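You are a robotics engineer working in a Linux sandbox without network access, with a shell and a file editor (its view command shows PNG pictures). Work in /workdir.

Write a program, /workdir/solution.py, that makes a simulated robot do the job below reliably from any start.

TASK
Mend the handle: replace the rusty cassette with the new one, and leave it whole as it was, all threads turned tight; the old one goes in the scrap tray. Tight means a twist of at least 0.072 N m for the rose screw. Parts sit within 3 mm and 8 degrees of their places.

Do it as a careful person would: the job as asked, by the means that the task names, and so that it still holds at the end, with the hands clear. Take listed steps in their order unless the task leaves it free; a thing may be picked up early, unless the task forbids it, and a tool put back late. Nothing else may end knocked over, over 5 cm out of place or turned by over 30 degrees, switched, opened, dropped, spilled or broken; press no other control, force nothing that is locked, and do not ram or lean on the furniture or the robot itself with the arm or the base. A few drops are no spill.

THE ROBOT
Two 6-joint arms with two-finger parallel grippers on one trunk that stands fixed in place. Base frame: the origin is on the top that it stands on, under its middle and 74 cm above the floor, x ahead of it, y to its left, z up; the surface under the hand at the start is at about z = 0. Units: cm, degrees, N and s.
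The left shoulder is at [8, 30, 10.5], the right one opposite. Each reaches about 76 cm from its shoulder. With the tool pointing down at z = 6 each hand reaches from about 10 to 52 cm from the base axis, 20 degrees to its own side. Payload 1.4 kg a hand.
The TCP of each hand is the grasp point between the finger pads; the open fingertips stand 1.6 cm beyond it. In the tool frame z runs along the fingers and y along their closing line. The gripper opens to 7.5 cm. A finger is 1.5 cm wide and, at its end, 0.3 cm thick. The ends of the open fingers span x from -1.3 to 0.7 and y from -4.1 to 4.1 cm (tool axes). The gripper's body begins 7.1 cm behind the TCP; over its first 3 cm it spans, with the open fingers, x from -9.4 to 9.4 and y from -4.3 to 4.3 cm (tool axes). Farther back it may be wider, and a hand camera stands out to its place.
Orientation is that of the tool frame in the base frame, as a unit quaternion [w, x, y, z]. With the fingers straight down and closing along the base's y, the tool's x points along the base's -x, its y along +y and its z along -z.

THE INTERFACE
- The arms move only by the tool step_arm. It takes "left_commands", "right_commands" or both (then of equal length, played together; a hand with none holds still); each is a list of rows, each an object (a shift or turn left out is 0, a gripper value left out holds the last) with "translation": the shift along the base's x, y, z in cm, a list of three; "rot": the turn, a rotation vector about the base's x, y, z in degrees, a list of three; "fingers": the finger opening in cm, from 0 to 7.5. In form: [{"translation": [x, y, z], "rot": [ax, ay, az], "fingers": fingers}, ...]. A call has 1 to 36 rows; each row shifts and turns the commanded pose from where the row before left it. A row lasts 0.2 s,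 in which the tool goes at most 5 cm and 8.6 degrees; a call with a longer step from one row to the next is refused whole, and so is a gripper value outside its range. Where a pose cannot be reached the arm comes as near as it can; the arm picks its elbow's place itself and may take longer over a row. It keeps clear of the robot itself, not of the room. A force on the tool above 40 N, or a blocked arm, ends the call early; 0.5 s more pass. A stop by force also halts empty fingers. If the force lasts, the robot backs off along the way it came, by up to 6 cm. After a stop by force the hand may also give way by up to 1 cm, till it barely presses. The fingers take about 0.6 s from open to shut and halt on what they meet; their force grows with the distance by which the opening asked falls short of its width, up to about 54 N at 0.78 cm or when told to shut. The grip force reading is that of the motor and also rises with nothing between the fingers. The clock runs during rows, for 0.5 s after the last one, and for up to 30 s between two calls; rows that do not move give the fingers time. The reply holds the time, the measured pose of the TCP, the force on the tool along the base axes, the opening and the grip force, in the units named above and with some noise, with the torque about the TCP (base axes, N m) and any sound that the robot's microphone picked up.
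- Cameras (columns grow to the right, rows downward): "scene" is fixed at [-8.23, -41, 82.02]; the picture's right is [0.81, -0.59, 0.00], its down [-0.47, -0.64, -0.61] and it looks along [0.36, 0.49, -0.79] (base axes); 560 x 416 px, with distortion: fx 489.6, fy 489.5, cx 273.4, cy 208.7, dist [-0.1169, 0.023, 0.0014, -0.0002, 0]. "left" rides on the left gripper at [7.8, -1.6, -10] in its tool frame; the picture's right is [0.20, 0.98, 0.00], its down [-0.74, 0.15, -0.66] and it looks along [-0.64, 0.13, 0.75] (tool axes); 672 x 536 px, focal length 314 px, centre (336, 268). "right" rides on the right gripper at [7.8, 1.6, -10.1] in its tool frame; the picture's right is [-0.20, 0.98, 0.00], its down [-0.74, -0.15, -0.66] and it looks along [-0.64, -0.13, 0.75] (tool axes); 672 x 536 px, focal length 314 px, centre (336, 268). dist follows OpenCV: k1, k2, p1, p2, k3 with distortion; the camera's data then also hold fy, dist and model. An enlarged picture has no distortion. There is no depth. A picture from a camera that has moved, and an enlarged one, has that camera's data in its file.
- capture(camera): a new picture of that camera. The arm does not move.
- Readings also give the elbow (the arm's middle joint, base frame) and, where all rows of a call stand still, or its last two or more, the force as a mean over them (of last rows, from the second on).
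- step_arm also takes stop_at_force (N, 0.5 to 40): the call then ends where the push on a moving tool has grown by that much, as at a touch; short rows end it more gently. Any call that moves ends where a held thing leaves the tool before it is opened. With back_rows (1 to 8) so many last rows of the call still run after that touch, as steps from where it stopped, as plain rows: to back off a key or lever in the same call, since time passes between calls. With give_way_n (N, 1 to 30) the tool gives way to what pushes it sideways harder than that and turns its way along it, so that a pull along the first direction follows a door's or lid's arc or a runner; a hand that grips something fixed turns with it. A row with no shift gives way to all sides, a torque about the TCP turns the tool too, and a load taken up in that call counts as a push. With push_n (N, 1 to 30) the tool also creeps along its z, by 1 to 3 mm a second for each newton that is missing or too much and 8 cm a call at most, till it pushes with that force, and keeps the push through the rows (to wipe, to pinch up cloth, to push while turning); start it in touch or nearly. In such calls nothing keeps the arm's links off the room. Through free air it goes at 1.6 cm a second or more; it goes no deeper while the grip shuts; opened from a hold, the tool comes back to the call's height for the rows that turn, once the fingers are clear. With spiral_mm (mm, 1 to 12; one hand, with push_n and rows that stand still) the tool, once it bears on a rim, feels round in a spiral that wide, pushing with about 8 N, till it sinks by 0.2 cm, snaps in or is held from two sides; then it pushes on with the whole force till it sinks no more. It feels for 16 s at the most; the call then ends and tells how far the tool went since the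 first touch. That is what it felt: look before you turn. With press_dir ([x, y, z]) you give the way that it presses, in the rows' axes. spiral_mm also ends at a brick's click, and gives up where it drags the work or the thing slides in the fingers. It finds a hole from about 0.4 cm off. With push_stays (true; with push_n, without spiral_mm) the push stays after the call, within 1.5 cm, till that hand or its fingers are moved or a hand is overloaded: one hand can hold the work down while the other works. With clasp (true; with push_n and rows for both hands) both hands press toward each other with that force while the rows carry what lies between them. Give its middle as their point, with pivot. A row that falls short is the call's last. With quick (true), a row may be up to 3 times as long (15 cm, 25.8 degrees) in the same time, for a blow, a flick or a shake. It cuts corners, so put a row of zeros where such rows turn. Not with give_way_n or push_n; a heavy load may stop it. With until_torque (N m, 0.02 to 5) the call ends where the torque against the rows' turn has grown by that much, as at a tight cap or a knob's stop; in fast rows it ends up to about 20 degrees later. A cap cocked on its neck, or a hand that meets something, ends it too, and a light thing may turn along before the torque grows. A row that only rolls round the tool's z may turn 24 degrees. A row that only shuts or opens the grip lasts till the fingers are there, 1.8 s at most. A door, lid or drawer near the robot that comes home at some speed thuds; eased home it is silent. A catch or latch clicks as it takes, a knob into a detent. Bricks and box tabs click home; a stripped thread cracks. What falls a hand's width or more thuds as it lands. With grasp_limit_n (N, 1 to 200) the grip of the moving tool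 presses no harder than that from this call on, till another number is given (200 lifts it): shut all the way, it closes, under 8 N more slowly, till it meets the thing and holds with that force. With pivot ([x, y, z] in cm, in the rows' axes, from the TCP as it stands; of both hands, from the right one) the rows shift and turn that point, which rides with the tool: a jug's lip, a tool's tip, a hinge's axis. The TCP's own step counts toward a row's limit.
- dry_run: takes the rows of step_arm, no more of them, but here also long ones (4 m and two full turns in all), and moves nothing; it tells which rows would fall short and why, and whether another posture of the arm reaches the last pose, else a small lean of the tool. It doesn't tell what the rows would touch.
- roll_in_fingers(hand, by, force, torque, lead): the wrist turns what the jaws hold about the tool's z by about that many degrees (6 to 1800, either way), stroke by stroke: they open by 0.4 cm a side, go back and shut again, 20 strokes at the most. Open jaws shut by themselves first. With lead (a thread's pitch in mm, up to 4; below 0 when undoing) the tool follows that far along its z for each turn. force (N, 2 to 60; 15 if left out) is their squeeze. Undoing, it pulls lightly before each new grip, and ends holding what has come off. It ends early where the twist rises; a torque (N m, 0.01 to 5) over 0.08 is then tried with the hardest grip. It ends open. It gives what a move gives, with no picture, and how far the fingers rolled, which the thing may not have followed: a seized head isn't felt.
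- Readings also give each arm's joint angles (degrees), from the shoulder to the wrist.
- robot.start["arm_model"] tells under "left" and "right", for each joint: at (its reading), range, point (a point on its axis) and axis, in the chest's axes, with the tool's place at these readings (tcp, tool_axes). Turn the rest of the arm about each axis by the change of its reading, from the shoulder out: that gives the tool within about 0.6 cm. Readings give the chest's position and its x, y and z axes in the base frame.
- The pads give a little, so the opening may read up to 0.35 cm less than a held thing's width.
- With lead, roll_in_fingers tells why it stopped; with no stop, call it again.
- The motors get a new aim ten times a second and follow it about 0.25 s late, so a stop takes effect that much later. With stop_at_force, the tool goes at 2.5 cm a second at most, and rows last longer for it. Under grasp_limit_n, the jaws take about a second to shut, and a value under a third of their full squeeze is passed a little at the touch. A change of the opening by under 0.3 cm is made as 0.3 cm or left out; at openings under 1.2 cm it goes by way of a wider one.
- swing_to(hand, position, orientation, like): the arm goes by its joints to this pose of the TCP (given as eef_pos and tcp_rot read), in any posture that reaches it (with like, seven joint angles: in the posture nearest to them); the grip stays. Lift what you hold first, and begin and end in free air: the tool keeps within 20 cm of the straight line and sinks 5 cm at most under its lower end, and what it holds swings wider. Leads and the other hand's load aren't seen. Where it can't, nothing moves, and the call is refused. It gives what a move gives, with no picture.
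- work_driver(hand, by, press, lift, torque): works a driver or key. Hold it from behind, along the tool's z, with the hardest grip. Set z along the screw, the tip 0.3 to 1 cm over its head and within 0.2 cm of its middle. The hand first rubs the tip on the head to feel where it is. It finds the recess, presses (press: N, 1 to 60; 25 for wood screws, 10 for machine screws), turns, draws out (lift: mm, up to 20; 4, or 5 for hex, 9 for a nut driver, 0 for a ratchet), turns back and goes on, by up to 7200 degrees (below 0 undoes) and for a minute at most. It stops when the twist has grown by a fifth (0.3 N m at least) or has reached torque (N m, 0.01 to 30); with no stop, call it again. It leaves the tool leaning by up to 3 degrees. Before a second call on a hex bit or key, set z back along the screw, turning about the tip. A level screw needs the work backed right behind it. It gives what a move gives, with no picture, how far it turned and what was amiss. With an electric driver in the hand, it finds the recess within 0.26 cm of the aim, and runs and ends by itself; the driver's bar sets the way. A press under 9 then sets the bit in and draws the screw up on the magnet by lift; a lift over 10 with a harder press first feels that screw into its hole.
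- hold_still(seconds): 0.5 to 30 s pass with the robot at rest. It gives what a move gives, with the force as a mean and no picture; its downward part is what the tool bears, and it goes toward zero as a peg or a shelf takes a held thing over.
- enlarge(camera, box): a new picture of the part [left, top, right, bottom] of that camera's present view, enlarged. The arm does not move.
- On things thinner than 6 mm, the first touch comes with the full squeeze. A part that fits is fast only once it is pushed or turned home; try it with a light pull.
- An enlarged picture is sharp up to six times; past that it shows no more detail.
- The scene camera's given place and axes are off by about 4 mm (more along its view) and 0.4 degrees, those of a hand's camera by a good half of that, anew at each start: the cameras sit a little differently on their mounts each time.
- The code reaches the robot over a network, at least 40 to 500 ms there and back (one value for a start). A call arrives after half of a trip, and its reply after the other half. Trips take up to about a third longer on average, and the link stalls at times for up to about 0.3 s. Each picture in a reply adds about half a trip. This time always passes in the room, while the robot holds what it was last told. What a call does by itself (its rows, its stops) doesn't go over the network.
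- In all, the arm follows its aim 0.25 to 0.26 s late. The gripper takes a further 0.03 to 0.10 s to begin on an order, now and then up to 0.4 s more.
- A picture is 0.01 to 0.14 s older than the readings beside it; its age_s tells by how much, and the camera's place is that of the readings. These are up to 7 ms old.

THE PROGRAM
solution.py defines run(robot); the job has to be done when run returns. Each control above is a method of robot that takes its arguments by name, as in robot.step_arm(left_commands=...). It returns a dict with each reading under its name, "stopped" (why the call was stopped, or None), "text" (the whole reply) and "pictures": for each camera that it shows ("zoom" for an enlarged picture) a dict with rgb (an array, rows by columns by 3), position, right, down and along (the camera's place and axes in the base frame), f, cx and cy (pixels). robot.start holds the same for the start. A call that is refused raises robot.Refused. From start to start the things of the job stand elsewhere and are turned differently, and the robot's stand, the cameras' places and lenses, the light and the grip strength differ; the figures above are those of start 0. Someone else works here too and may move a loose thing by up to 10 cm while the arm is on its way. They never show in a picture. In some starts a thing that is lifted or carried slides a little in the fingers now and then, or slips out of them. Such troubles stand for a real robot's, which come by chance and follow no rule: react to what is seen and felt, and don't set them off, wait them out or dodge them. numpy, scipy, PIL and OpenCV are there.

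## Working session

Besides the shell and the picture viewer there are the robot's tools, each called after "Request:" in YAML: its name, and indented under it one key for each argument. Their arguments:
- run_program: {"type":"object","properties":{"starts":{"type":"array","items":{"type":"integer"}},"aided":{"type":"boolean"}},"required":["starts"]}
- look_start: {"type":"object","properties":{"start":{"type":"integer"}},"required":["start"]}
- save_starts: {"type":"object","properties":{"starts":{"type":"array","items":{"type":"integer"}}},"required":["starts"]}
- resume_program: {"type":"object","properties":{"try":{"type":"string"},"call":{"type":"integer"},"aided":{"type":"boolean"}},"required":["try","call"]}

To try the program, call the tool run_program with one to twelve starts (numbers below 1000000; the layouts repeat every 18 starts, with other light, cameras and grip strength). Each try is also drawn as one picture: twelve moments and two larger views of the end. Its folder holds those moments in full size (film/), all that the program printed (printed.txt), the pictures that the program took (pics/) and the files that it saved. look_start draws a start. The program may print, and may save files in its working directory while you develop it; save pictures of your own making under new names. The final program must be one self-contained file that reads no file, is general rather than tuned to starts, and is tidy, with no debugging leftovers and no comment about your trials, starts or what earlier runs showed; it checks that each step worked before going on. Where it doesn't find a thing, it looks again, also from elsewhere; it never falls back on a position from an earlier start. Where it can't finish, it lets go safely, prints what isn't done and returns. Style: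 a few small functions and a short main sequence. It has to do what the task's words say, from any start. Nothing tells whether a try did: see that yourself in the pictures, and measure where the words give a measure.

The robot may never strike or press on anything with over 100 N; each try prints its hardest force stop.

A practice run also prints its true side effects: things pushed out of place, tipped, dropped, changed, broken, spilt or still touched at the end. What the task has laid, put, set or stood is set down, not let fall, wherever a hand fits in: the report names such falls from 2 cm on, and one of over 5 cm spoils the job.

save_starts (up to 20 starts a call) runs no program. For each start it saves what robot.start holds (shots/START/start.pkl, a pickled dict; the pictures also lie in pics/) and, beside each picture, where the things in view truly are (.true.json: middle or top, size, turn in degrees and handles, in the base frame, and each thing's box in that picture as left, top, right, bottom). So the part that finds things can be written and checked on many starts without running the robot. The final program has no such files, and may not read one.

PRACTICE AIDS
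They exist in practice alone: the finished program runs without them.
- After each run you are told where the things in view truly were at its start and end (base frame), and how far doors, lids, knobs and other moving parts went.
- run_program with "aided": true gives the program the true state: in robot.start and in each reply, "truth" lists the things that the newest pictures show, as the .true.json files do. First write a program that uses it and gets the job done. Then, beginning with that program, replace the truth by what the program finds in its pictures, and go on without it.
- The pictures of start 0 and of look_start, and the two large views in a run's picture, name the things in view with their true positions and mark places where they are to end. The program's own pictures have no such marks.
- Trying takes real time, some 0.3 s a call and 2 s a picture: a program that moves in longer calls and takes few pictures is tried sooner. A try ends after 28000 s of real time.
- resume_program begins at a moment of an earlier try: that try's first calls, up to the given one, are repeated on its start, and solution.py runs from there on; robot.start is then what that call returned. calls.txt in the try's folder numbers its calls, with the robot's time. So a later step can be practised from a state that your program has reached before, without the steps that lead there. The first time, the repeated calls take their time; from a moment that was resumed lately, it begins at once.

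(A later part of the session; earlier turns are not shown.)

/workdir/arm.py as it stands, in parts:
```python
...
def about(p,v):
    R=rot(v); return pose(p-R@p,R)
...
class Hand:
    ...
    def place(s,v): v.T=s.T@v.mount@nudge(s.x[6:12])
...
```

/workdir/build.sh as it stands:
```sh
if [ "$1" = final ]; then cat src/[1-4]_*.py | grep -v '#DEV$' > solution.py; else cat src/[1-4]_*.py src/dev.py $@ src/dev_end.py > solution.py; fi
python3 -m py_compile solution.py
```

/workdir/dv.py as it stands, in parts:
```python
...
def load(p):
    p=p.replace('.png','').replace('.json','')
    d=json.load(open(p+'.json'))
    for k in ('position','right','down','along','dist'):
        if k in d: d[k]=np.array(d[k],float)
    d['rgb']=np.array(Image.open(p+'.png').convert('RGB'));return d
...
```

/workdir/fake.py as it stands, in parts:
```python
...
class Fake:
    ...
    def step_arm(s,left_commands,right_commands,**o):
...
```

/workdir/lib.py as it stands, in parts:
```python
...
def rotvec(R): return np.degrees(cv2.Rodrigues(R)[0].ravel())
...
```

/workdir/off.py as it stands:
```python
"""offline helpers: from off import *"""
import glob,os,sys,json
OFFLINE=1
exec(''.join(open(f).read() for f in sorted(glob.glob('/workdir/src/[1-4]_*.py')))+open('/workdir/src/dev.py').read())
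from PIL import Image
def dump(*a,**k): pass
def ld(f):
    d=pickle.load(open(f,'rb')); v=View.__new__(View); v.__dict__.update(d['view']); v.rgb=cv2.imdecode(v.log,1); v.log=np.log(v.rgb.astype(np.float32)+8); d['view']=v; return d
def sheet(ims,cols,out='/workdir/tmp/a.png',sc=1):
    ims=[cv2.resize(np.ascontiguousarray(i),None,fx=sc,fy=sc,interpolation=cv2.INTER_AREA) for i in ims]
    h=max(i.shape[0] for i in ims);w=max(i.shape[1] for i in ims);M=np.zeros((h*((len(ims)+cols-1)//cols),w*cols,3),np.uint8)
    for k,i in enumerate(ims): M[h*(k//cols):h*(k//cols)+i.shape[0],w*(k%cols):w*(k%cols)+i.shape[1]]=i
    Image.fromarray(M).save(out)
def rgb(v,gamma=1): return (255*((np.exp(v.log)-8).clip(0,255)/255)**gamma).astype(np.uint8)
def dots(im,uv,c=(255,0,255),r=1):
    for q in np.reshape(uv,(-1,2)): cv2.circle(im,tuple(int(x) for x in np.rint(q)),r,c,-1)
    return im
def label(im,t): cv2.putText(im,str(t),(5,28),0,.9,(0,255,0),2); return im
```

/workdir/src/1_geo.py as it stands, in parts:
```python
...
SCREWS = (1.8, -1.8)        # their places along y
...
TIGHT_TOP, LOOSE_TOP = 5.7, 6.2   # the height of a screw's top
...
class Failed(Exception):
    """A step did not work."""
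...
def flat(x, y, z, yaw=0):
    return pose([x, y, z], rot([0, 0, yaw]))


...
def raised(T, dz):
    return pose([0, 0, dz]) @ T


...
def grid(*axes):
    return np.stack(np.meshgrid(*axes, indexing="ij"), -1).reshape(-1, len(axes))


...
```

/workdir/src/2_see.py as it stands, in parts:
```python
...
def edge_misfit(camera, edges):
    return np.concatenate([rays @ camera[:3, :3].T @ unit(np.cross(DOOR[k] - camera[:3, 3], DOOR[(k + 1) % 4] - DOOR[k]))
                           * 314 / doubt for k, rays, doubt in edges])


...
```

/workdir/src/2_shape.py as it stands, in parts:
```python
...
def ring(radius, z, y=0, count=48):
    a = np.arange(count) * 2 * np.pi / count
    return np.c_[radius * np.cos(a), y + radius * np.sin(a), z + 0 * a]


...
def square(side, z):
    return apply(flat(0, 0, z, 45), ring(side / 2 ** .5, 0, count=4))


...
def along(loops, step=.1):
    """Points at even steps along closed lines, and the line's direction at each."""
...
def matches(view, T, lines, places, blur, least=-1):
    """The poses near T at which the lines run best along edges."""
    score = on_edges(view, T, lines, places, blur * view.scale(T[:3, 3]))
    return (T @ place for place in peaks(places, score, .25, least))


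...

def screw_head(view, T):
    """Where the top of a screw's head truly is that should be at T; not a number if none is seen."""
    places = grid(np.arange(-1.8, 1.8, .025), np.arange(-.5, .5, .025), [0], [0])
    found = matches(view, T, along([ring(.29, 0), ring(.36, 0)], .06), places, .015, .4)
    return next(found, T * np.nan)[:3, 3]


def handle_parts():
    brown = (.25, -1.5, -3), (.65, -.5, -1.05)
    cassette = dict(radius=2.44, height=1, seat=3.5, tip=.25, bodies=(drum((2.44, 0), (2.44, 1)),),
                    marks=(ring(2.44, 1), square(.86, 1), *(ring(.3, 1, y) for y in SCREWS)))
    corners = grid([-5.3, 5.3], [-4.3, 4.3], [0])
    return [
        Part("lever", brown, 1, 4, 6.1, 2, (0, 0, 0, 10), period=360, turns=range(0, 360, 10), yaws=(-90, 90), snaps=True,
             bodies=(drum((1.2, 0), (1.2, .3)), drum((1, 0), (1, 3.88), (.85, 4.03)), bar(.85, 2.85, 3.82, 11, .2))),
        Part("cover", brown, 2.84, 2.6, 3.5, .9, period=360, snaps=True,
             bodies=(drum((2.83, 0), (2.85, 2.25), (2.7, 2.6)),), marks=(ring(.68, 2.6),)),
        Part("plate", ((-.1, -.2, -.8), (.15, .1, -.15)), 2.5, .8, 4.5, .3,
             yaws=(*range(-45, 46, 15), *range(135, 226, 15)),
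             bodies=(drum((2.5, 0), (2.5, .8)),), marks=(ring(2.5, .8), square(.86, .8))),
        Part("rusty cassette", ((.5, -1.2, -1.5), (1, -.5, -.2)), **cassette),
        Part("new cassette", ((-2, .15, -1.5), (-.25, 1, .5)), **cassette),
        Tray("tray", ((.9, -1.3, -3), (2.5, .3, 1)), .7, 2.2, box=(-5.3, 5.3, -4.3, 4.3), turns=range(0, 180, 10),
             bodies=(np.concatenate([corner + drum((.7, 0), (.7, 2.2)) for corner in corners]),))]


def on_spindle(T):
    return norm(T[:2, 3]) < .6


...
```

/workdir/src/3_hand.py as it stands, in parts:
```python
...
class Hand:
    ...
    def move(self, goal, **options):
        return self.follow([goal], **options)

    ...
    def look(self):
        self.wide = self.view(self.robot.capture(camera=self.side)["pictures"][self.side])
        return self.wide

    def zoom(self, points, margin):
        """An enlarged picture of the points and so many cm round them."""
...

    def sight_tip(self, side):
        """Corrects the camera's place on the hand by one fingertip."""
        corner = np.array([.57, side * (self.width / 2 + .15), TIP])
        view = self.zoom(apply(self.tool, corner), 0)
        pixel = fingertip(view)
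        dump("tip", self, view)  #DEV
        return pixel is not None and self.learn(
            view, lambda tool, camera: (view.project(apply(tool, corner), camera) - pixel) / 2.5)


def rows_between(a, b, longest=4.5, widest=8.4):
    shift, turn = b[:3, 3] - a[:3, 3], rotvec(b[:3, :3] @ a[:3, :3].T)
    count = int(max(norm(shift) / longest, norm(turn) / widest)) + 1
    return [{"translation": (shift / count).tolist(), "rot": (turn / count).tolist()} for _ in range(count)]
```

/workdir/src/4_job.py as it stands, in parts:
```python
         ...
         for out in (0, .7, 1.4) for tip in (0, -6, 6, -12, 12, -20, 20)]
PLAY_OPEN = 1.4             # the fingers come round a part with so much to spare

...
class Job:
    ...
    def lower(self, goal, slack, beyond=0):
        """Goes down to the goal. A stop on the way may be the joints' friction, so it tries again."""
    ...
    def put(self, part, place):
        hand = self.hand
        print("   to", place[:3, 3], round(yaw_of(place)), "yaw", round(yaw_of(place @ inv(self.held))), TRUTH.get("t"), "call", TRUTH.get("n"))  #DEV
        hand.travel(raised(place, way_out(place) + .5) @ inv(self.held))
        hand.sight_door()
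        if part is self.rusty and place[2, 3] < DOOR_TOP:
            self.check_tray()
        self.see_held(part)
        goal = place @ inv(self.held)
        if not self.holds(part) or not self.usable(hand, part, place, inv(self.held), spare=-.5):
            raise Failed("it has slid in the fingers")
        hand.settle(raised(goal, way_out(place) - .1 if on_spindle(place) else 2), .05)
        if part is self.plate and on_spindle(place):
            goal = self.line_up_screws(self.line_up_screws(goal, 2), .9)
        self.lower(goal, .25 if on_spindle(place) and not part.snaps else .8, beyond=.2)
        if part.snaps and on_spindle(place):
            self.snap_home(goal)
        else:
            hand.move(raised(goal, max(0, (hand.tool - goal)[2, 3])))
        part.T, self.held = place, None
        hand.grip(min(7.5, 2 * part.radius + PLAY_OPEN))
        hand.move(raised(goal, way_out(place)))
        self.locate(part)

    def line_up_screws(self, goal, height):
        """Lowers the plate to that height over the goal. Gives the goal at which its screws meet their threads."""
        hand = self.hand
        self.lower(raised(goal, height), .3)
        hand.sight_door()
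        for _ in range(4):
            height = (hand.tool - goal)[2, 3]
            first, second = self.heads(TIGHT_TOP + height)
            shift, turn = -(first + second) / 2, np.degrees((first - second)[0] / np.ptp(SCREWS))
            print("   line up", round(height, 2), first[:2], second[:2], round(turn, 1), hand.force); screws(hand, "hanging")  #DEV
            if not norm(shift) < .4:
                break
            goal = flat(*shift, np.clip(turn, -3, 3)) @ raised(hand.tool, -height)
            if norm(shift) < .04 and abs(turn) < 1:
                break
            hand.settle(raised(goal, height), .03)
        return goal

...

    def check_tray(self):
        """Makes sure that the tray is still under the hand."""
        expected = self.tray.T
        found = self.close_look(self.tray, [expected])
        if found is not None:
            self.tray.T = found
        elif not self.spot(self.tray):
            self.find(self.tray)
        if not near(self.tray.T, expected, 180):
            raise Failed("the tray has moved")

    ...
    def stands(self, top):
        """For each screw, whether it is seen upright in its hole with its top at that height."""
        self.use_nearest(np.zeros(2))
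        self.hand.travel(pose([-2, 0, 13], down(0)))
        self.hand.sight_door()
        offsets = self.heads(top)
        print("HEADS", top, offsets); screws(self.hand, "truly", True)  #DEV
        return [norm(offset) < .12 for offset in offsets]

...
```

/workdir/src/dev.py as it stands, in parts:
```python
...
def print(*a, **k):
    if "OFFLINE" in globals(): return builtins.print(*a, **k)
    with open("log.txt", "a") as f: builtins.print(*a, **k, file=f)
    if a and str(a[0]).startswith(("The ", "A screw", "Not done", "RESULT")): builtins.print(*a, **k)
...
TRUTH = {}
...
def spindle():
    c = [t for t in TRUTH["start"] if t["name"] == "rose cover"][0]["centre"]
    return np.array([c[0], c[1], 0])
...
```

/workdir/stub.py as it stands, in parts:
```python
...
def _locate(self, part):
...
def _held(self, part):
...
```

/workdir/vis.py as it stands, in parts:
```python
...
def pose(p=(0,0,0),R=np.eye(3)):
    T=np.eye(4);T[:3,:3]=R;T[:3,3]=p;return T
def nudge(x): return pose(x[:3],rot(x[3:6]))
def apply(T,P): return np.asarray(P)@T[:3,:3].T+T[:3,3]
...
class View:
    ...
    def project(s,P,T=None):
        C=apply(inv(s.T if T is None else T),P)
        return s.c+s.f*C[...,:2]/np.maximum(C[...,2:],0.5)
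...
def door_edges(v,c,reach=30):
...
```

```bash
cd /workdir && for d in runs/038_start*; do echo "## ${d: -3}"; grep -E "^PECK|UP|STUCK" $d/log.txt | sed 's/  */ /g' | cut -c1-210; done
```

```text
## 112
PECK 0 S 0 pre [ 0.02 0. -0. -0.05] drift [-0.01 0.05 -0.83] [ 0. 0.12 -0.11] post [ 0.02 0.05 -0.35 0.33] [(0, 3.3, np.float64(0.0), np.float64(1.8)), (33, 4.2, np.float64(-0.3), np.float64(-1.6))]
## 115
PECK 0 S 0 pre [-0. 0. -0. -0.02] drift [-0.01 0.03 -0.82] [-0.02 -0.08 0.02] post [-0.03 0. -0.03 0. ] [(0, 3.3, np.float64(0.0), np.float64(1.8)), (0, 3.3, np.float64(0.0), np.float64(-1.8))]
 UP False 0.54 [-0.2 0.9 -0.1] [(0, 3.3, np.float64(0.0), np.float64(1.8)), (1, 3.3, np.float64(0.0), np.float64(-1.8))]
STUCK
 if min(t[1] for t in ts) < 3.5: print("STUCK"); raise KeyError("stuck")
## 116
PECK 0 S 0 pre [0.05 0.03 0.02 0. ] drift [-0.06 0.03 -0.78] [-0.31 -0.27 -0.01] post [-0.13 -0.05 -0.13 -0.07] [(0, 3.3, np.float64(0.0), np.float64(1.8)), (0, 3.3, np.float64(0.0), np.float64(-1.8))]
 UP False 0.53 [ 0.7 -0.1 -0.4] [(0, 3.3, np.float64(0.0), np.float64(1.8)), (0, 3.3, np.float64(0.0), np.float64(-1.8))]
STUCK
 if min(t[1] for t in ts) < 3.5: print("STUCK"); raise KeyError("stuck")
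## 118
PECK 0 S 0 pre [-0. 0. -0. 0.] drift [-0. 0. -0.87] [-0.09 0.13 0.01] post [0.05 0. 0.05 0. ] [(0, 3.3, np.float64(0.0), np.float64(1.8)), (0, 3.3, np.float64(0.0), np.float64(-1.8))]
 UP False 0.56 [ 0. -0.3 -1.2] [(0, 3.3, np.float64(0.0), np.float64(1.8)), (0, 3.3, np.float64(0.0), np.float64(-1.8))]
STUCK
 if min(t[1] for t in ts) < 3.5: print("STUCK"); raise KeyError("stuck")
## 119
PECK 0 F 0 pre [-0. 0.05 -0.03 0. ] drift [-0.03 -0.05 -0.64] [0.38 0.14 0.02] post [0.52 0.1 nan nan] [(11, 3.4, np.float64(0.1), np.float64(1.9)), (11, 3.4, np.float64(0.1), np.float64(-1.8))]
 UP True 0.85 [ 0. -0.2 -2.1] [(1, 3.7, np.float64(0.2), np.float64(1.9)), (1, 3.6, np.float64(0.2), np.float64(-1.9))]
PECK 1 S 0 pre [ 0.02 0.08 0.02 -0.1 ] drift [ 0.03 -0. -0.28] [-0. 0. 0.] post [ 0.17 0.05 -0.13 -0.07] [(1, 3.5, np.float64(0.2), np.float64(1.9)), (1, 3.4, np.float64(0.0), np.float64(-1.8))]
 UP True 0.9 [ 1.2 0.7 -1. ] [(1, 3.7, np.float64(0.2), np.float64(1.9)), (1, 3.7, np.float64(0.0), np.float64(-1.8))]
PECK 2 F 0 pre [-0. 0.05 -0.05 -0.07] drift [ 0.01 -0.02 -0.69] [-0. 0. 0.] post [-0.5 0.08 0.32 0.05] [(17, 3.3, np.float64(-0.2), np.float64(1.8)), (9, 3.2, np.float64(0.2), np.float64(-1.7))]
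 UP True 0.76 [ 0.5 -0.9 -0.9] [(4, 3.5, np.float64(-0.3), np.float64(1.9)), (7, 3.4, np.float64(0.3), np.float64(-1.7))]
STUCK
 if min(t[1] for t in ts) < 3.5: print("STUCK"); raise KeyError("stuck")
## 121
PECK 0 F 0 pre [-0.03 -0.02 -0. 0. ] drift [-0. 0.03 -0.79] [ 0.17 -0.19 0.01] post [0.37 0.15 0.05 0. ] [(5, 3.2, np.float64(0.2), np.float64(1.9)), (0, 3.3, np.float64(0.0), np.float64(-1.8))]
 UP False 0.54 [0.5 0.4 0.3] [(5, 3.2, np.float64(0.2), np.float64(1.9)), (0, 3.3, np.float64(0.0), np.float64(-1.8))]
STUCK
 if min(t[1] for t in ts) < 3.5: print("STUCK"); raise KeyError("stuck")
## 122
PECK 0 S 0 pre [-0.03 0.03 -0.03 -0.02] drift [ 0.04 0.03 -0.81] [-0.35 0.04 0.01] post [ 0.07 0. 0.07 -0.02] [(0, 3.3, np.float64(0.0), np.float64(1.8)), (0, 3.3, np.float64(0.0), np.float64(-1.8))]
 UP False 0.56 [-0.3 -0.8 -1.1] [(0, 3.3, np.float64(0.0), np.float64(1.8)), (1, 3.3, np.float64(0.0), np.float64(-1.8))]
STUCK
 if min(t[1] for t in ts) < 3.5: print("STUCK"); raise KeyError("stuck")
## 125
PECK 0 F 0 pre [ 0.02 0.03 0.05 -0.02] drift [-0. 0.04 -0.53] [-0.05 -0.25 0.01] post [0.02 0. 0.02 0. ] [(0, 3.3, np.float64(0.0), np.float64(1.8)), (0, 3.3, np.float64(0.0), np.float64(-1.8))]
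 UP False 0.46 [-0.2 -0.2 -0.1] [(0, 3.3, np.float64(0.0), np.float64(1.8)), (0, 3.3, np.float64(0.0), np.float64(-1.8))]
STUCK
 if min(t[1] for t in ts) < 3.5: print("STUCK"); raise KeyError("stuck")
## 126
PECK 0 S 0 pre [-0. 0.03 -0.03 0.05] drift [ 0.03 -0.01 -0.63] [ 0.23 -0.08 0.01] post [ 0.02 -0.07 -0. -0.07] [(0, 3.3, np.float64(0.0), np.float64(1.8)), (0, 3.3, np.float64(0.0), np.float64(-1.8))]
 UP False 0.47 [-0.3 0. -0.1] [(0, 3.3, np.float64(0.0), np.float64(1.8)), (0, 3.3, np.float64(0.0), np.float64(-1.8))]
STUCK
 if min(t[1] for t in ts) < 3.5: print("STUCK"); raise KeyError("stuck")
## 127
PECK 0 S 0 pre [-0. -0.02 -0.03 0.03] drift [-0.08 -0.01 -0.39] [-0.12 -0.01 -0.01] post [-0.1 -0.02 -0.1 -0.05] [(0, 3.3, np.float64(0.0), np.float64(1.8)), (0, 3.3, np.float64(0.0), np.float64(-1.8))]
 UP False 0.46 [ 0.8 -0.7 -0.1] [(0, 3.3, np.float64(0.0), np.float64(1.8)), (0, 3.3, np.float64(0.0), np.float64(-1.8))]
STUCK
 if min(t[1] for t in ts) < 3.5: print("STUCK"); raise KeyError("stuck")
```

```bash
cd /workdir && for d in runs/038_start12[1567] runs/038_start11[58]; do echo "## ${d: -3}"; grep -E "^RANGE" $d/log.txt | sed 's/  */ /g' | cut -c1-150; done
```

```text
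## 121
RANGE [0.4, 0] [ 0.07 -0.12 0.07 -0.12] [ 0.1 -0.09 0.02] [-0.23 0.89 -0.15] [-2.6 1.1 -1.3]
RANGE [-0.4, 0] [-0.18 0.05 -0.18 0.08] [-0.16 0.12 -0.06] [ 0.29 -0.16 0.21] [1.8 0.1 0. ]
RANGE [0, 0.4] [-0.05 0.13 -0. 0.15] [-0.04 0.19 0.08] [-0.42 0.25 0.33] [-1.3 -1.4 -2. ]
RANGE [0, -0.4] [ 0.05 -0.17 0.02 -0.17] [ 0.02 -0.17 -0.04] [ 0.46 0.12 -0.15] [0.2 1.4 0. ]
RANGE [0, 0] [-0.03 0.03 -0.03 0.05] [-0.06 0.08 0.05] [0.34 0.09 0.07] [ 0.2 -0.9 -1.4]
## 125
RANGE [0.4, 0] [ 0.17 -0.02 0.17 -0.05] [ 0.2 -0.07 0.08] [-0.39 0.61 0.17] [-1.5 -1.3 -1.4]
RANGE [-0.4, 0] [-0.05 0.05 -0.05 0. ] [-0.1 -0. -0.02] [ 0.09 -0.33 0.52] [ 2. -0.3 -0.5]
RANGE [0, 0.4] [0.02 0.15 0.07 0.13] [0.04 0.11 0.09] [-0.57 0.33 0.65] [-0.9 -2.8 -1.5]
RANGE [0, -0.4] [ 0.02 -0.2 0.02 -0.22] [ 0.06 -0.24 -0.02] [0.23 0.06 0.04] [ 1.8 0.6 -0.9]
RANGE [0, 0] [-0.03 0.08 -0. 0.05] [-0.02 0.04 -0.09] [-0.11 -0.03 0.4 ] [-0.8 -0.9 -0.3]
## 126
RANGE [0.4, 0] [ 0.1 -0.1 0.07 -0.07] [ 0.07 -0.09 -0.16] [-0.16 0.83 -0.4 ] [-1.8 -0.2 -0.7]
RANGE [-0.4, 0] [-0.2 0.08 -0.2 0.1 ] [-0.19 0.08 -0.09] [-0.17 -0.44 0.12] [ 1.8 0.5 -0.6]
RANGE [0, 0.4] [-0.1 0.05 -0.13 0.13] [-0.08 0.1 -0.03] [-0.88 -0.03 -0.02] [-1.3 -1.7 -1.3]
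RANGE [0, -0.4] [-0. -0.17 0.02 -0.15] [ 0.01 -0.14 -0.05] [ 0.37 -0.01 0.11] [-0.2 1.2 0.4]
RANGE [0, 0] [-0.05 0.03 -0.05 0.05] [-0.03 0.04 -0.11] [-0.02 0.26 0.11] [-0.3 -0.5 0. ]
## 127
RANGE [0.4, 0] [ 0.1 0. 0.1 -0.02] [ 0.12 0.02 -0.06] [-0.06 0.58 0.22] [-1.1 0.9 -0.3]
RANGE [-0.4, 0] [-0.23 -0.07 -0.23 -0.07] [-0.23 -0.08 -0.03] [-0.23 -0.15 0.01] [ 0.4 -0.9 -1.4]
RANGE [0, 0.4] [0.05 0.1 0.05 0.1 ] [ 0.03 0.12 -0.03] [-0.44 -0.17 0.01] [ 0. -1.7 -0.4]
RANGE [0, -0.4] [-0.13 -0.17 -0.1 -0.15] [-0.13 -0.18 -0.06] [0.42 0.29 0.11] [-0.1 1.9 -1. ]
RANGE [0, 0] [-0.05 0. -0.03 0. ] [-0.06 -0. -0.08] [0.19 0.25 0.22] [-0.5 -2.2 -1.2]
## 115
RANGE [0.4, 0] [ 0.15 -0.07 0.15 -0.12] [ 0.15 -0.08 0.1 ] [-0.12 0.39 -0.18] [-1. -0.3 -1.9]
RANGE [-0.4, 0] [-0.13 0. -0.13 -0.02] [-0.16 -0.01 -0.02] [ 0.2 -0.54 -0.07] [ 3.4 0.2 -0.1]
RANGE [0, 0.4] [-0.08 0.15 -0.05 0.08] [-0.09 0.14 0. ] [-0.36 -0.01 0.03] [-0.9 -1.4 -1.6]
RANGE [0, -0.4] [ 0.07 -0.17 0.02 -0.2 ] [ 0.04 -0.2 0.04] [ 0.6 0.04 -0.32] [0.9 1.9 0.1]
RANGE [0, 0] [-0.03 0.08 -0.03 0.05] [-0.03 0.04 0.13] [ 0.5 0.08 -0.07] [-0.6 -0.6 -0.8]
## 118
RANGE [0.4, 0] [ 0.1 -0.05 0.1 -0.05] [ 0.11 -0.06 0.04] [-0.27 0.82 -0.12] [-2. -0.6 -1.2]
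RANGE [-0.4, 0] [-0.15 0.08 -0.15 0.08] [-0.17 0.05 -0.08] [ 0.12 -0.03 0. ] [ 1.8 0. -0.5]
RANGE [0, 0.4] [-0.13 0.15 -0.05 0.13] [-0.09 0.14 -0.01] [-0.74 0.42 0.22] [-0.5 -2. -1.3]
RANGE [0, -0.4] [ 0.07 -0.17 0.05 -0.17] [ 0.04 -0.21 -0.18] [ 0.36 0.19 -0.34] [ 1.3 0.8 -1.1]
RANGE [0, 0] [0.02 0.05 0.02 0.05] [-0.01 0.02 0. ] [0.15 0.44 0.01] [-1.5 -0.2 -1.2]
```

```bash
cd /workdir; tail -8 runs/038_start112/calls.txt; grep -E "line up|hanging|door|see plate|PLAN plate|gripped" runs/038_start112/log.txt | tail -22 | sed 's/  */ /g' | cut -c1-200; echo; grep -E "line up|hanging|door|see plate|PLAN plate|gripped|PECK" runs/038_start119/log.txt | awk '/PLAN plate/{n++} n>=2' | head -24 | sed 's/  */ /g' | cut -c1-200
```

```text
327 660.7 s enlarge
328 662.4 s step_arm
329 662.7 s capture
330 663.1 s enlarge
331 663.9 s enlarge
332 664.3 s enlarge
333 667.3 s step_arm
334 667.6 s enlarge
 door left 3 of 3 0.9 [0.06 0.02 0.05] [ 0.03 -0.14 0.11]
 see plate [-6.44 14.53 6.87] -45 -> [0.04 0.05 0.08] [-0.1 -0.1 -0.5] 0.82 | err [-0. -0. 0.] -0 
 see plate [-6.44 14.44 3.5 ] -45 -> [ 0. -0.01 0.04] [ 0. 0.1 -0.1] 0.95 | err [ 0.1 -0.1 0. ] -0 
PLAN plate right yaw -45 lean 0 594.5 call 277
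 door right 2 of 3 1.0 [-0.01 0. -0.01] [-0.06 0.02 0.07]
 see plate [-6.44 14.43 3.54] -45 -> [0. 0.02 0.21] [0.5 0.4 0.2] 0.96 | err [ 0.1 -0.1 0.3] 0 
 gripped 4.83 [-0.04 -0.22 0.14] [-0.04 -0.03 -0. ]
 door right 4 of 4 2.7 [ 0.08 -0.04 0.07] [ 0.03 -0.25 -0.11]
 see plate [ 0.04 -0.03 9.66] -0 -> [-0.17 -0.02 0.04] [ 0.3 -0.1 0.3] 0.87 | err [ 0.1 -0. 0.1] -0 
 door right 4 of 4 0.8 [-0.03 0.02 0.01] [-0. 0.05 0.09]
 line up 2.04 [ 0.1 -0.07] [ 0.1 -0.15] 0.0 [-1.3 -0.3 -1.5]
hanging [([-14.2, -4.3, 0.5], 0, 0.0, -51.0), ([0.0, 0.0, 6.9], 0, 6.5, -90.0), ([0.0, 1.7, 6.3], 0, 4.8), ([0.0, -1.9, 6.3], 0, 4.8)] [-1.3 -0.3 -1.5]
 line up 2.05 [-0. 0.] [-0.03 -0.05] 0.4 [ 0.8 0.2 -1.3]
hanging [([-14.2, -4.3, 0.5], 0, 0.0, -51.0), ([0.0, 0.0, 6.9], 0, 6.5, -90.0), ([0.0, 1.7, 6.3], 0, 4.8), ([0.0, -1.9, 6.3], 0, 4.8)] [ 0.8 0.2 -1.3]
 door right 3 of 4 11.2 [ 0.01 -0.05 0.03] [-0.11 0.02 0.01]
 line up 2.01 [-0.08 0.05] [-0.05 -0.02] -0.4 [-0.48 -1.36 -0.4 ]
hanging [([-14.2, -4.3, 0.5], 0, 0.0, -51.0), ([0.0, 0.0, 6.9], 0, 6.5, -90.0), ([0.0, 1.8, 6.2], 0, 4.8), ([0.0, -1.9, 6.2], 0, 4.8)] [-0.48 -1.36 -0.4 ]
 line up 2.0 [-0. 0.] [-0. -0.07] 0.0 [-1.1 0.2 -0.3]
hanging [([-14.2, -4.3, 0.5], 0, 0.0, -51.0), ([0.0, 0.0, 6.8], 0, 6.4, -90.0), ([0.0, 1.8, 6.2], 0, 4.7), ([0.0, -1.9, 6.2], 0, 4.7)] [-1.1 0.2 -0.3]
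 door right 3 of 3 0.8 [ 0.01 -0.02 0.03] [ 0.01 -0.06 -0.06]
 line up 1.1 [0.02 0. ] [-0. -0.05] 0.4 [ 0.1 -0.7 -0.9]
hanging [([-14.2, -4.3, 0.5], 0, 0.0, -51.0), ([0.0, 0.0, 5.9], 0, 5.5, -90.0), ([0.0, 1.8, 5.3], 0, 3.8), ([0.0, -1.9, 5.3], 0, 3.8)] [ 0.1 -0.7 -0.9]

PLAN plate left yaw -75 lean 7 469.3 call 221
 door left 4 of 4 3.8 [ 0.07 0.02 -0.03] [0.05 0.01 0.1 ]
 see plate [-6.49 14.56 3.54] -45 -> [ 0.02 -0. -0.02] [0.1 0. 0.2] 0.91 | err [ 0. -0.1 0. ] -0 
 gripped 4.84 [ 0.03 -0.02 0.25] [0.03 0.01 0.01]
 door left 4 of 4 1.5 [0.06 0.06 0.05] [ 0.12 -0.1 0.11]
 see plate [ 0.18 -0.12 9.4 ] -0 -> [-0.02 0. -0.05] [ 0. -0.1 0.6] 0.81 | err [-0. -0. 0.1] -0 
 door left 3 of 3 1.5 [ 0.03 0.07 -0.01] [ 0.09 -0.07 -0.01]
 line up 1.98 [-0.03 0.03] [-0.05 -0.02] 0.4 [ 0.9 -0.1 0.1]
hanging [([-9.2, -13.2, 0.5], 0, 0.0, 123.0), ([0.0, 0.0, 6.9], 0, 6.5, -90.0), ([-0.1, 1.9, 6.2], 0, 4.8), ([-0.1, -1.8, 6.3], 0, 4.8)] [ 0.9 -0.1 0.1]
 door left 3 of 3 2.5 [-0.04 -0.02 0.01] [ 0. -0.01 -0.03]
 line up 1.93 [-0.03 0. ] [-0.03 -0.05] 0.0 [ 0.6 -0.95 -0.55]
hanging [([-9.2, -13.2, 0.5], 0, 0.0, 123.0), ([0.0, 0.0, 6.8], 1, 6.4, -90.0), ([-0.1, 1.8, 6.2], 1, 4.7), ([-0.1, -1.8, 6.2], 1, 4.7)] [ 0.6 -0.95 -0.55]
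 door left 3 of 3 0.5 [-0.02 -0. 0.02] [ 0.02 -0.04 -0.02]
 line up 0.96 [-0.03 -0.02] [-0.03 -0.07] 0.0 [ 0.3 -0.2 0.2]
hanging [([-9.2, -13.2, 0.5], 0, 0.0, 123.0), ([0.0, 0.0, 5.9], 1, 5.5, -90.0), ([-0.1, 1.8, 5.3], 1, 3.8), ([-0.1, -1.8, 5.2], 1, 3.8)] [ 0.3 -0.2 0.2]
 line up 1.03 [-0.1 0.03] [-0.1 -0.02] 0.0 [ 0.9 -1.5 -0.2]
hanging [([-9.2, -13.2, 0.5], 0, 0.0, 123.0), ([0.0, 0.0, 5.9], 1, 5.5, -90.0), ([-0.1, 1.9, 5.3], 1, 3.8), ([-0.1, -1.8, 5.2], 1, 3.8)] [ 0.9 -1.5 -0.2]
 line up 1.01 [ 0.07 -0.02] [ 0.07 -0.1 ] 0.0 [ 0.1 -0.2 -1.5]
hanging [([-9.2, -13.2, 0.5], 0, 0.0, 123.0), ([0.0, 0.0, 5.9], 1, 5.5, -90.0), ([0.0, 1.8, 5.3], 1, 3.8), ([0.0, -1.8, 5.3], 1, 3.8)] [ 0.1 -0.2 -1.5]
 line up 0.95 [0.02 0.08] [0.02 0.03] 0.0 [-0.4 -0.3 -0.4]
hanging [([-9.2, -13.2, 0.5], 0, 0.0, 123.0), ([0.0, 0.0, 5.8], 1, 5.4, -90.0), ([-0.1, 1.9, 5.2], 1, 3.8), ([-0.1, -1.8, 5.2], 1, 3.7)] [-0.4 -0.3 -0.4]
PECK 0 F 0 pre [-0. 0.05 -0.03 0. ] drift [-0.03 -0.05 -0.64] [0.38 0.14 0.02] post [0.52 0.1 nan nan] [(11, 3.4, np.float64(0.1), np.float64(1.9)), (11, 3.4, np.float64(0.1), np.float64(-1.8))]
 door left 3 of 3 3.6 [-0.06 -0. -0.02] [-0.01 0.02 -0.01]
 line up 0.84 [0.32 0.08] [ 0.27 -0.1 ] 0.8 [-0.1 0.3 -0.8]
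```

```bash
cd /workdir && cat > solution.py <<'E'
import numpy as np
def run(robot):
    for k in range(8):
        s=robot.step_arm(right_commands=[{"translation":[0,0,-.1]}],left_commands=[{}])
        r=robot.enlarge(camera="right",box=[230,190,440,358])
        print(s["right_eef_pos"],s["right_force"],[(t["centre"],t.get("tilt"),t["foot_top_z"][0]) for t in r["truth"] if t["name"] in("rose screw","rose plate")])
E
```

```text
(no output)
```

Request:
resume_program:
  try: "038_start112"
  call: 332
  aided: true

```text
start 112: the program ran to its end; ended at 676 s after 16 calls; force stops 0; side effects: handle plate is still touched; picture: runs/039_start112/film.png
truly, at the start (base frame, cm): new cassette middle [13.8, -6.8, 0.5], turned -51.0 degrees; rose cover middle [28.0, -2.5, 4.8], turned -90.0 degrees; door lever middle [28.0, 2.4, 8.1], turned -90.0 degrees; handle scrap top [36.3, 20.9, 0.4], turned -111.0 degrees; scrap tray middle [36.3, 20.9, 1.1], turned -111.0 degrees; cross screwdriver middle [21.3, 31.2, 1.5], turned -109.0 degrees; door handle leaflet middle [57.9, 0.4, 13.3], turned -80.0 degrees
truly, at the end (base frame, cm): new cassette middle [13.8, -6.8, 0.5], turned -51.0 degrees; rose plate middle [28.0, -2.5, 5.1], turned -90.0 degrees; rose screw middle [28.0, -0.7, 4.7], turned 19.0 degrees; rose screw middle [27.7, -4.1, 5.7], turned 90.0 degrees; rose cover middle [24.1, 4.5, 4.8], turned -90.0 degrees; door lever middle [33.6, -5.2, 2.8], turned -90.0 degrees; rusty cassette middle [28.0, -2.5, 4.0], turned -91.0 degrees; handle scrap top [36.3, 20.9, 0.4], turned -111.0 degrees; cross screwdriver middle [21.3, 31.2, 1.5], turned -109.0 degrees; scrap tray middle [36.3, 20.9, 1.1], turned -111.0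 degrees; door handle leaflet middle [57.9, 0.4, 13.3], turned -80.0 degrees
[27.5, -0.05, 7.87] [-0.2, 1.0, -0.2] [([28.0, -2.5, 5.8], 0, 5.4), ([28.0, -0.7, 5.2], 0, 3.7), ([28.0, -4.4, 5.2], 0, 3.7)]
[27.51, -0.05, 7.8] [0.3, -0.6, -0.9] [([28.0, -2.5, 5.7], 0, 5.3), ([28.0, -0.7, 5.1], 0, 3.6), ([28.0, -4.4, 5.1], 0, 3.6)]
[27.48, -0.04, 7.68] [-0.7, -0.3, -0.9] [([28.0, -2.5, 5.6], 0, 5.2), ([28.0, -0.7, 5.0], 0, 3.5), ([28.0, -4.4, 5.0], 0, 3.5)]
[27.49, -0.03, 7.52] [-0.7, -0.7, -0.8] [([28.0, -2.5, 5.5], 0, 5.0), ([28.0, -0.7, 4.8], 0, 3.4), ([27.8, -4.2, 5.8], 31, 4.2)]
[27.55, -0.05, 7.31] [-0.2, 0.1, 0.2] [([28.0, -2.5, 5.3], 0, 4.9), ([28.0, -0.7, 4.7], 0, 3.3), ([27.8, -4.1, 5.8], 32, 4.2)]
[27.55, -0.05, 7.31] [-1.0, 0.5, -0.6] [([28.0, -2.5, 5.3], 0, 4.8), ([28.0, -0.7, 4.7], 0, 3.3), ([27.8, -4.1, 5.8], 32, 4.2)]
[27.57, -0.09, 7.27] [0.7, -0.6, -0.7] [([28.0, -2.5, 5.2], 0, 4.8), ([28.0, -0.7, 4.7], 0, 3.3), ([27.7, -4.1, 5.7], 32, 4.2)]
[27.59, -0.1, 7.22] [-0.8, -0.3, 0.1] [([28.0, -2.5, 5.1], 0, 4.7), ([28.0, -0.7, 4.7], 0, 3.3), ([27.7, -4.1, 5.7], 32, 4.2)]
```

```bash
cd /workdir && cat > t7.py <<'E'
from off import *
ims=[]
for s in (121,127):
    L=[l for l in open(f'runs/038_start{s}/log.txt') if l.startswith(('RANGE','   line up','PECK','   UP'))]
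    fs=sorted(glob.glob(f'runs/038_start{s}/d*_heads.pkl'))
    for f,l in zip(fs,L):
        if l.startswith('RANGE') and '[0, 0]' not in l:
            d=ld(f); v=d['view']; c=v.project([0,0,8]); 
            im=rgb(v,.8); 
            for z in (8.5,): dots(im,v.project(along([square(.8,8.3)],.05)[0]))
            c=np.clip(c.astype(int),170,[672-170,536-170]); ims.append(label(im[c[1]-170:c[1]+170,c[0]-170:c[0]+170].copy(),l[5:16]))
sheet(ims,4,sc=1)
E
python3 t7.py
```

```text
(no output)
```

View /workdir/tmp/a.png

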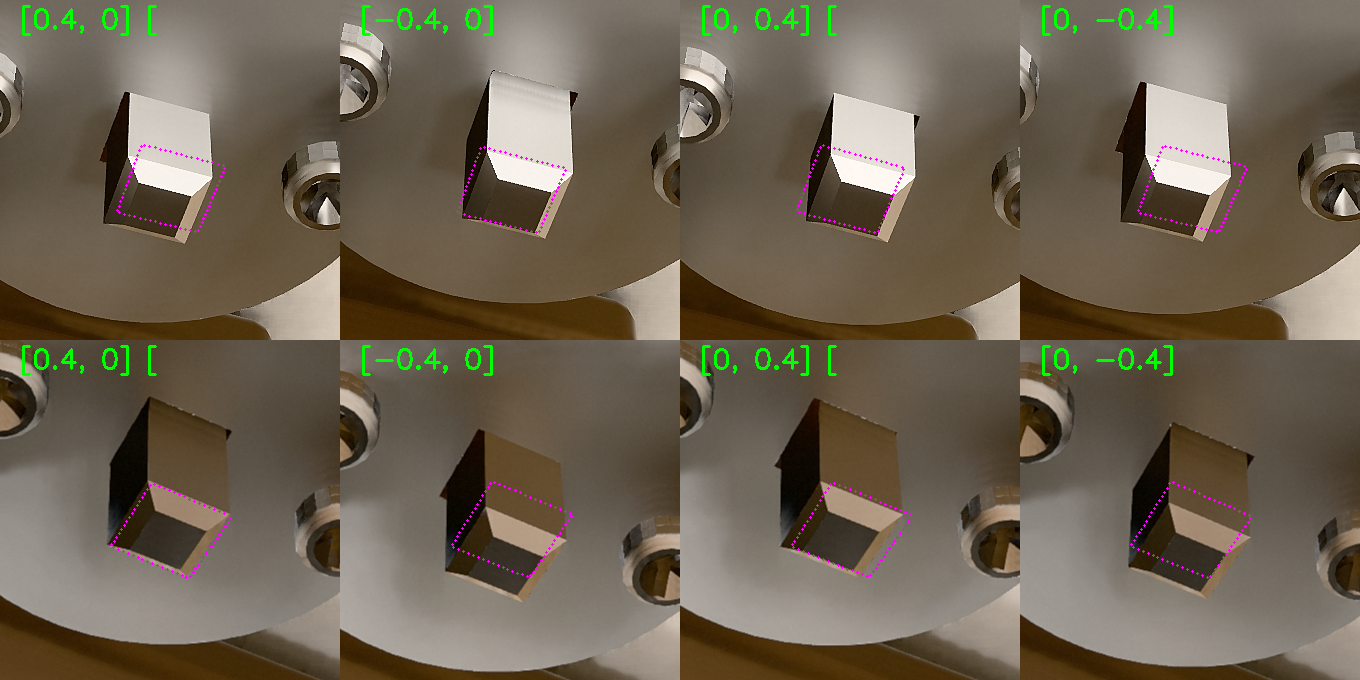

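```bash
cd /workdir; cat > t8.py <<'E'
from off import *
from multiprocessing import Pool
def fine(view,T):
    p=screw_head(view,T)
    if np.isnan(p).any(): return p
    A=T.copy(); A[:3,3]=p
    places=grid(np.arange(-.04,.041,.008),np.arange(-.04,.041,.008),[0],[0])
    return next(matches(view,A,along([ring(.29,0),ring(.36,0)],.03),places,.015))[:3,3]
def one(run):
    out=[]
    for f in sorted(glob.glob(f'{run}/d*_locate.pkl')+glob.glob(f'{run}/d*_held.pkl')):
        d=pickle.load(open(f,'rb'))
        if d['part']!='plate' or d['found'] is None: continue
        T=d['found']
        if on_spindle(T) and T[2,3]<4.8:
            if out: break
            continue
        d=ld(f); v=d['view']
        o=np.array([apply(inv(T),fine(v,T@pose([0,y,1.2])))-[0,y,1.2] for y in SCREWS])
        c=apply(inv(T),v.T[:3,3]); r=np.array([[0,y,1.2] for y in SCREWS])-c
        out.append((o[:,:2],r[:,:2]/-r[:,2:],T[2,3],os.path.basename(f)))
    return run,out
if __name__=='__main__':
    R=Pool(2).map(one,sorted(glob.glob('runs/03[458]_start*')))
    pickle.dump(R,open('tmp/own.pkl','wb'))
    A=[];b=[]
    for run,out in R:
        if len(out)<4: continue
        o=np.array([x[0] for x in out[1:4]]); s=np.array([x[1] for x in out[1:4]])
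        if np.isnan(o).any(): continue
        do=(o-o.mean(0)).ravel(); ds=(s-s.mean(0)).ravel()
        if abs(do).max()>.1: print('odd',run); continue
        A+=list(ds); b+=list(do)
        print(run[5:],o[0].ravel(),o[-1].ravel(),s[0].mean(0),s[-1].mean(0))
    A=np.array(A);b=np.array(b);h=A@b/(A@A);print('h',h,'rms',b.std(),(b-h*A).std())
E
OMP_NUM_THREADS=1 python3 t8.py
```

```text
034_start108 [-0.02  0.04  0.01  0.02] [-0.04  0.07  0.01  0.03] [0.51 0.35] [0.63 0.45]
034_start109 [ 0.02 -0.    0.01 -0.02] [-0.    0.03  0.01 -0.  ] [-0.52 -0.26] [-0.67 -0.34]
034_start111 [-0.03  0.02 -0.05  0.02] [-0.04  0.04 -0.05  0.03] [0.46 0.32] [0.61 0.4 ]
034_start112 [-0.01  0.05  0.22  0.03] [-0.    0.03  0.18  0.  ] [ 0.59 -0.1 ] [ 1.14 -0.46]
034_start113 [-0.05 -0.    0.07 -0.02] [-0.03  0.    0.06 -0.05] [ 0.55 -0.11] [ 0.69 -0.16]
034_start114 [-0.13  0.    0.12 -0.05] [-0.1   0.02  0.08 -0.03] [ 0.58 -0.09] [ 0.73 -0.17]
034_start115 [-0.05  0.01  0.02 -0.06] [-0.03  0.03  0.04 -0.06] [ 0.3  -0.48] [ 0.54 -0.48]
034_start116 [-0.04 -0.07  0.02 -0.04] [-0.03 -0.03  0.05 -0.05] [-0.52 -0.27] [-0.64 -0.35]
034_start117 [ 0.01 -0.01  0.02 -0.03] [ 0.04  0.03  0.01 -0.03] [ 0.74 -0.54] [-0.73  0.99]
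034_start119 [-0.08 -0.02 -0.04 -0.04] [-0.07 -0.04 -0.07 -0.05] [ 0.7  -0.23] [ 0.9  -0.32]
035_start110 [-0.01  0.01 -0.06  0.01] [-0.    0.   -0.04 -0.01] [0.58 0.18] [0.72 0.23]
035_start118 [-0.01 -0.02  0.01 -0.05] [-0.   -0.04  0.01 -0.07] [ 0.52 -0.28] [ 0.66 -0.35]
035_start120 [ 0.07 -0.01 -0.12 -0.06] [ 0.07 -0.01 -0.08 -0.09] [0.57 0.04] [0.74 0.07]
035_start121 [-0.05 -0.03 -0.03 -0.07] [-0.05 -0.03 -0.03 -0.05] [0.48 0.31] [0.71 0.23]
035_start122 [-0.05  0.02  0.01  0.07] [-0.05  0.    0.01  0.03] [0.74 0.55] [ 0.64 -0.33]
035_start124 [ 0.03 -0.01  0.06 -0.03] [ 0.02  0.03  0.02 -0.01] [-0.44 -0.41] [-0.56 -0.52]
035_start125 [ 0.01 -0.05  0.04 -0.07] [ 0.01 -0.05  0.06 -0.07] [0.56 0.19] [0.7  0.24]
035_start126 [-0.02 -0.02 -0.03 -0.02] [-0.02 -0.02 -0.02 -0.02] [0.56 0.09] [ 0.38 -0.59]
035_start127 [ 0.03 -0.01  0.03 -0.07] [ 0.02  0.02  0.04 -0.04] [-0.51 -0.27] [-0.63 -0.35]
035_start130 [ 0.03  0.01 -0.08 -0.07] [ 0.02  0.   -0.08 -0.08] [ 0.85 -0.32] [ 1.11 -0.43]
035_start133 [0.02 0.04 0.02 0.03] [-0.01  0.02  0.01  0.  ] [ 0.42 -0.36] [-0.64  0.34]
038_start112 [-0.03 -0.01 -0.03 -0.1 ] [-0.02 -0.04 -0.03 -0.09] [ 0.87 -0.34] [ 0.71 -0.16]
038_start115 [-0.03  0.03 -0.    0.  ] [-0.06  0.01 -0.03 -0.03] [ 0.44 -0.37] [-0.54  0.49]
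038_start116 [ 0.03  0.01  0.02 -0.03] [ 0.02  0.02  0.02 -0.02] [-0.55 -0.28] [-0.65 -0.35]
038_start118 [-0.03 -0.02  0.01 -0.04] [-0.03 -0.06 -0.   -0.06] [ 0.52 -0.28] [ 0.64 -0.35]
038_start119 [-0.07 -0.   -0.03 -0.04] [-0.03  0.03 -0.04 -0.02] [ 0.69 -0.22] [ 0.89 -0.32]
038_start121 [-0.06 -0.02 -0.03 -0.02] [-0.07  0.   -0.03  0.01] [0.49 0.32] [0.7  0.22]
038_start122 [-0.03  0.06 -0.01  0.  ] [-0.04  0.03 -0.   -0.02] [0.74 0.53] [ 0.66 -0.32]
038_start125 [ 0.02 -0.01 -0.04 -0.02] [ 0.03 -0.02 -0.01 -0.04] [0.56 0.18] [0.69 0.24]
038_start126 [-0.   -0.02 -0.03 -0.01] [-0.   -0.03 -0.03 -0.02] [0.55 0.12] [ 0.39 -0.6 ]
038_start127 [-0.   -0.06 -0.07 -0.07] [-0.01 -0.08 -0.03 -0.08] [-0.51 -0.26] [-0.64 -0.34]
h 0.005209888741288768 rms 0.009583999509337495 0.009530750757943717
```

```bash
cd /workdir && cp -r src src_bak4 && python3 - <<'E'
import re
p='src/4_job.py'; s=open(p).read()
a=s.index("    def line_up_screws("); b=s.index("    def check_tray(")
s=s[:a]+'''    def line_up_screws(self, place):
        """The plate's pose at which its screws' tips meet their threads, and the way to push it.

        Pushed against a corner of the spindle it has no play, and a slight tilt swings the tips into line.
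        """
        first, second = self.heads(self.hand.tool @ self.held, TIGHT_TOP - self.plate.seat)
        if not norm(first - second) < .5:
            raise Failed("its screws do not hang right")
        yaw = np.clip(np.degrees((first - second)[0] / np.ptp(SCREWS)), -5, 5)
        off = place[:3, :3] @ (first + second) / 2
        push = -np.sign(off) * [1, 1, 0]
        corner = push * SPINDLE_PLAY * (1 - abs(yaw) / 6)
        print("   own", first[:2], second[:2], "yaw", round(yaw, 1), "corner", corner[:2])  #DEV
        x, y, _ = np.clip(np.degrees((corner + off) / HANGS), -3, 3)
        return pose(corner) @ about(place[:3, 3] + [0, 0, .4], [-y, x, 0]) @ place @ flat(0, 0, 0, yaw), push

    def lower_screws(self, place):
        """Lowers the plate till its screws' tips are just over their threads. Gives the tool's goal."""
        hand = self.hand
        plate, push = self.line_up_screws(place)
        goal = pose(.25 * push) @ plate @ inv(self.held)
        self.lower(raised(plate @ inv(self.held), 2.8), .3)
        for height in (2.2, 1.7, 1.2):
            self.lower(raised(goal, height), .3)
            hand.turn_to(goal)
        return goal

    def heads(self, plate, top):
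        """How far each screw's head seems to be from its place in the plate, with its top at that height."""
        places = [plate @ pose([0, y, top]) for y in SCREWS]
        view = self.hand.zoom([place[:3, 3] for place in places], 1.5)
        dump("heads", self.hand, view, top=top, plate=plate)  #DEV
        return [screw_head(view, place) for place in places]

'''+s[b:]
s=s.replace("goal = self.line_up_screws(self.line_up_screws(goal, 2), .9)","goal = self.lower_screws(place)")
s=s.replace("offsets = self.heads(top)","offsets = self.heads(np.eye(4), top)")
s=s.replace("PLAY_OPEN = 1.4 ","SPINDLE_PLAY, HANGS = .04, 2.1  # the plate's play each way, and how far the screws' tips hang under its middle\nPLAY_OPEN = 1.4 ")
open(p,'w').write(s)
p='src/2_shape.py'; s=open(p).read()
a=s.index("def screw_head("); b=s.index("def handle_parts(")
s=s[:a]+'''def screw_head(view, T):
    """Where in the frame T the top of a screw's head is; not a number if none is seen."""
    found = T
    for x, y, step in ((1.8, .5, .025), (.04, .04, .008)):
        places = grid(np.arange(-x, x, step), np.arange(-y, y, step), [0], [0])
        found = next(matches(view, found, along([ring(.29, 0), ring(.36, 0)], .06), places, .015, .4), None)
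        if found is None:
            return np.full(3, np.nan)
    return (inv(T) @ found)[:3, 3]


'''+s[b:]
open(p,'w').write(s)
p='src/3_hand.py'; s=open(p).read()
s=s.replace('''    def sight_tip(self, side):''','''    def turn_to(self, goal):
        """Under a sideways load, which the readings do not show: turns the tool as the goal, by the door's edges."""
        view, tool = self.look(), self.tool
        edges = door_edges(view, 10)

        def residuals(x):
            camera = pose(x[:3]) @ about(tool[:3, 3], x[3:]) @ view.T
            return np.r_[edge_misfit(camera, edges) if edges else [], x / [.1, .1, .1, .4, .4, .4]]

        fit = least_squares(residuals, np.zeros(6), loss="soft_l1")
        turn = rotvec(goal[:3, :3] @ tool[:3, :3].T) - fit.x[3:]
        print("   turn", len(edges), round(fit.cost, 1), "read", (tool - goal)[:3, 3], "bend", fit.x, "turn", turn, self.force); dump("turn", self, view, goal=goal); self.turn = turn  #DEV
        self.step(rows_between(pose(), nudge(np.r_[0, 0, 0, turn])))

    def sight_tip(self, side):''')
open(p,'w').write(s)
E
cat > x7.py <<'E'
_l = Job.line_up_screws; _low = Job.lower_screws
EXTRA = [np.zeros(3)]
def truth_screws(job):
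    job.hand.zoom([0, 0, 6], 3)
    S = spindle(); P = [t for t in TRUTH["now"] if t["name"] == "rose plate"][0]
    return [(t["tilt"], t["foot_top_z"][0]) for t in sorted(TRUTH["now"], key=lambda t: -t.get("centre", [0, 0])[1]) if t["name"] == "rose screw"], P["tilt"], P["foot_top_z"][0]
def lower_screws(job, place):
    hand = job.hand
    goal = _low(job, place)
    rng = np.random.default_rng(int(abs(job.origin).sum() * 1000))
    a, r = rng.uniform(0, 6.28), 0
    for k in range(14):
        e = np.array([np.cos(a), np.sin(a), 0]) * r
        g = about(apply(goal @ job.held, [0, 0, .4]), np.degrees([e[1], -e[0], 0]) / HANGS) @ goal
        if k:
            for h in (1.5, 1.2): job.lower(raised(g, h), .3); hand.turn_to(g)
        h = .95
        for _ in range(12):
            hand.move(raised(g, h), speed=.3)
            ts, pt, pz = truth_screws(job)
            if pz <= 5.1 and (max(t[1] for t in ts) <= 3.4 or pz <= 5.0) or max(t[0] for t in ts) > pt + 4: break
            h -= max(.05, pz - 5.2)
        ok = len(ts) == 2 and max(t[0] for t in ts) <= pt + 2 and max(t[1] for t in ts) <= 3.4
        hand.step([{}]); v = hand.look()
        _step = hand.step; hand.step = lambda *a, **k: None; hand.turn_to(g); del hand.step
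        left = np.radians([hand.turn[1], -hand.turn[0]]) * HANGS
        print("PECK", k, "OK " if ok else "BAD", round(r, 2), "e", e[:2], "actual", e[:2] + left, "yawerr", round(-hand.turn[2], 1), ts, pt, pz)
        if len(ts) < 2 or max(t[0] for t in ts) > 25: raise KeyError("thrown")
        for force in (15, 25):
            if hand.move(raised(g, 1.9), speed=.3, stop_at_force=force): break
        ts, pt, pz = truth_screws(job)
        if min(t[1] for t in ts) < 3.6: raise KeyError("stuck")
        if ok: r += .03
        else: a, r = rng.uniform(0, 6.28), 0
        plate, push = job.line_up_screws(place)
        goal = pose(.25 * push) @ plate @ inv(job.held)
    raise KeyError("done")
Job.lower_screws = lower_screws
def recover(job, part, _r=Job.recover):
    if part is job.plate and job.held is not None and job.hand.tool[2,3] < 9 and on_spindle(job.hand.tool): raise KeyError("failed")
    _r(job, part)
Job.recover = recover
Job.scrap = lambda job, part: None
_m = Job.mount
Job.mount = lambda job, part: _m(job, part) if part is not job.new else None
E
sh build.sh x7.py && echo ok
```

```text
ok
```

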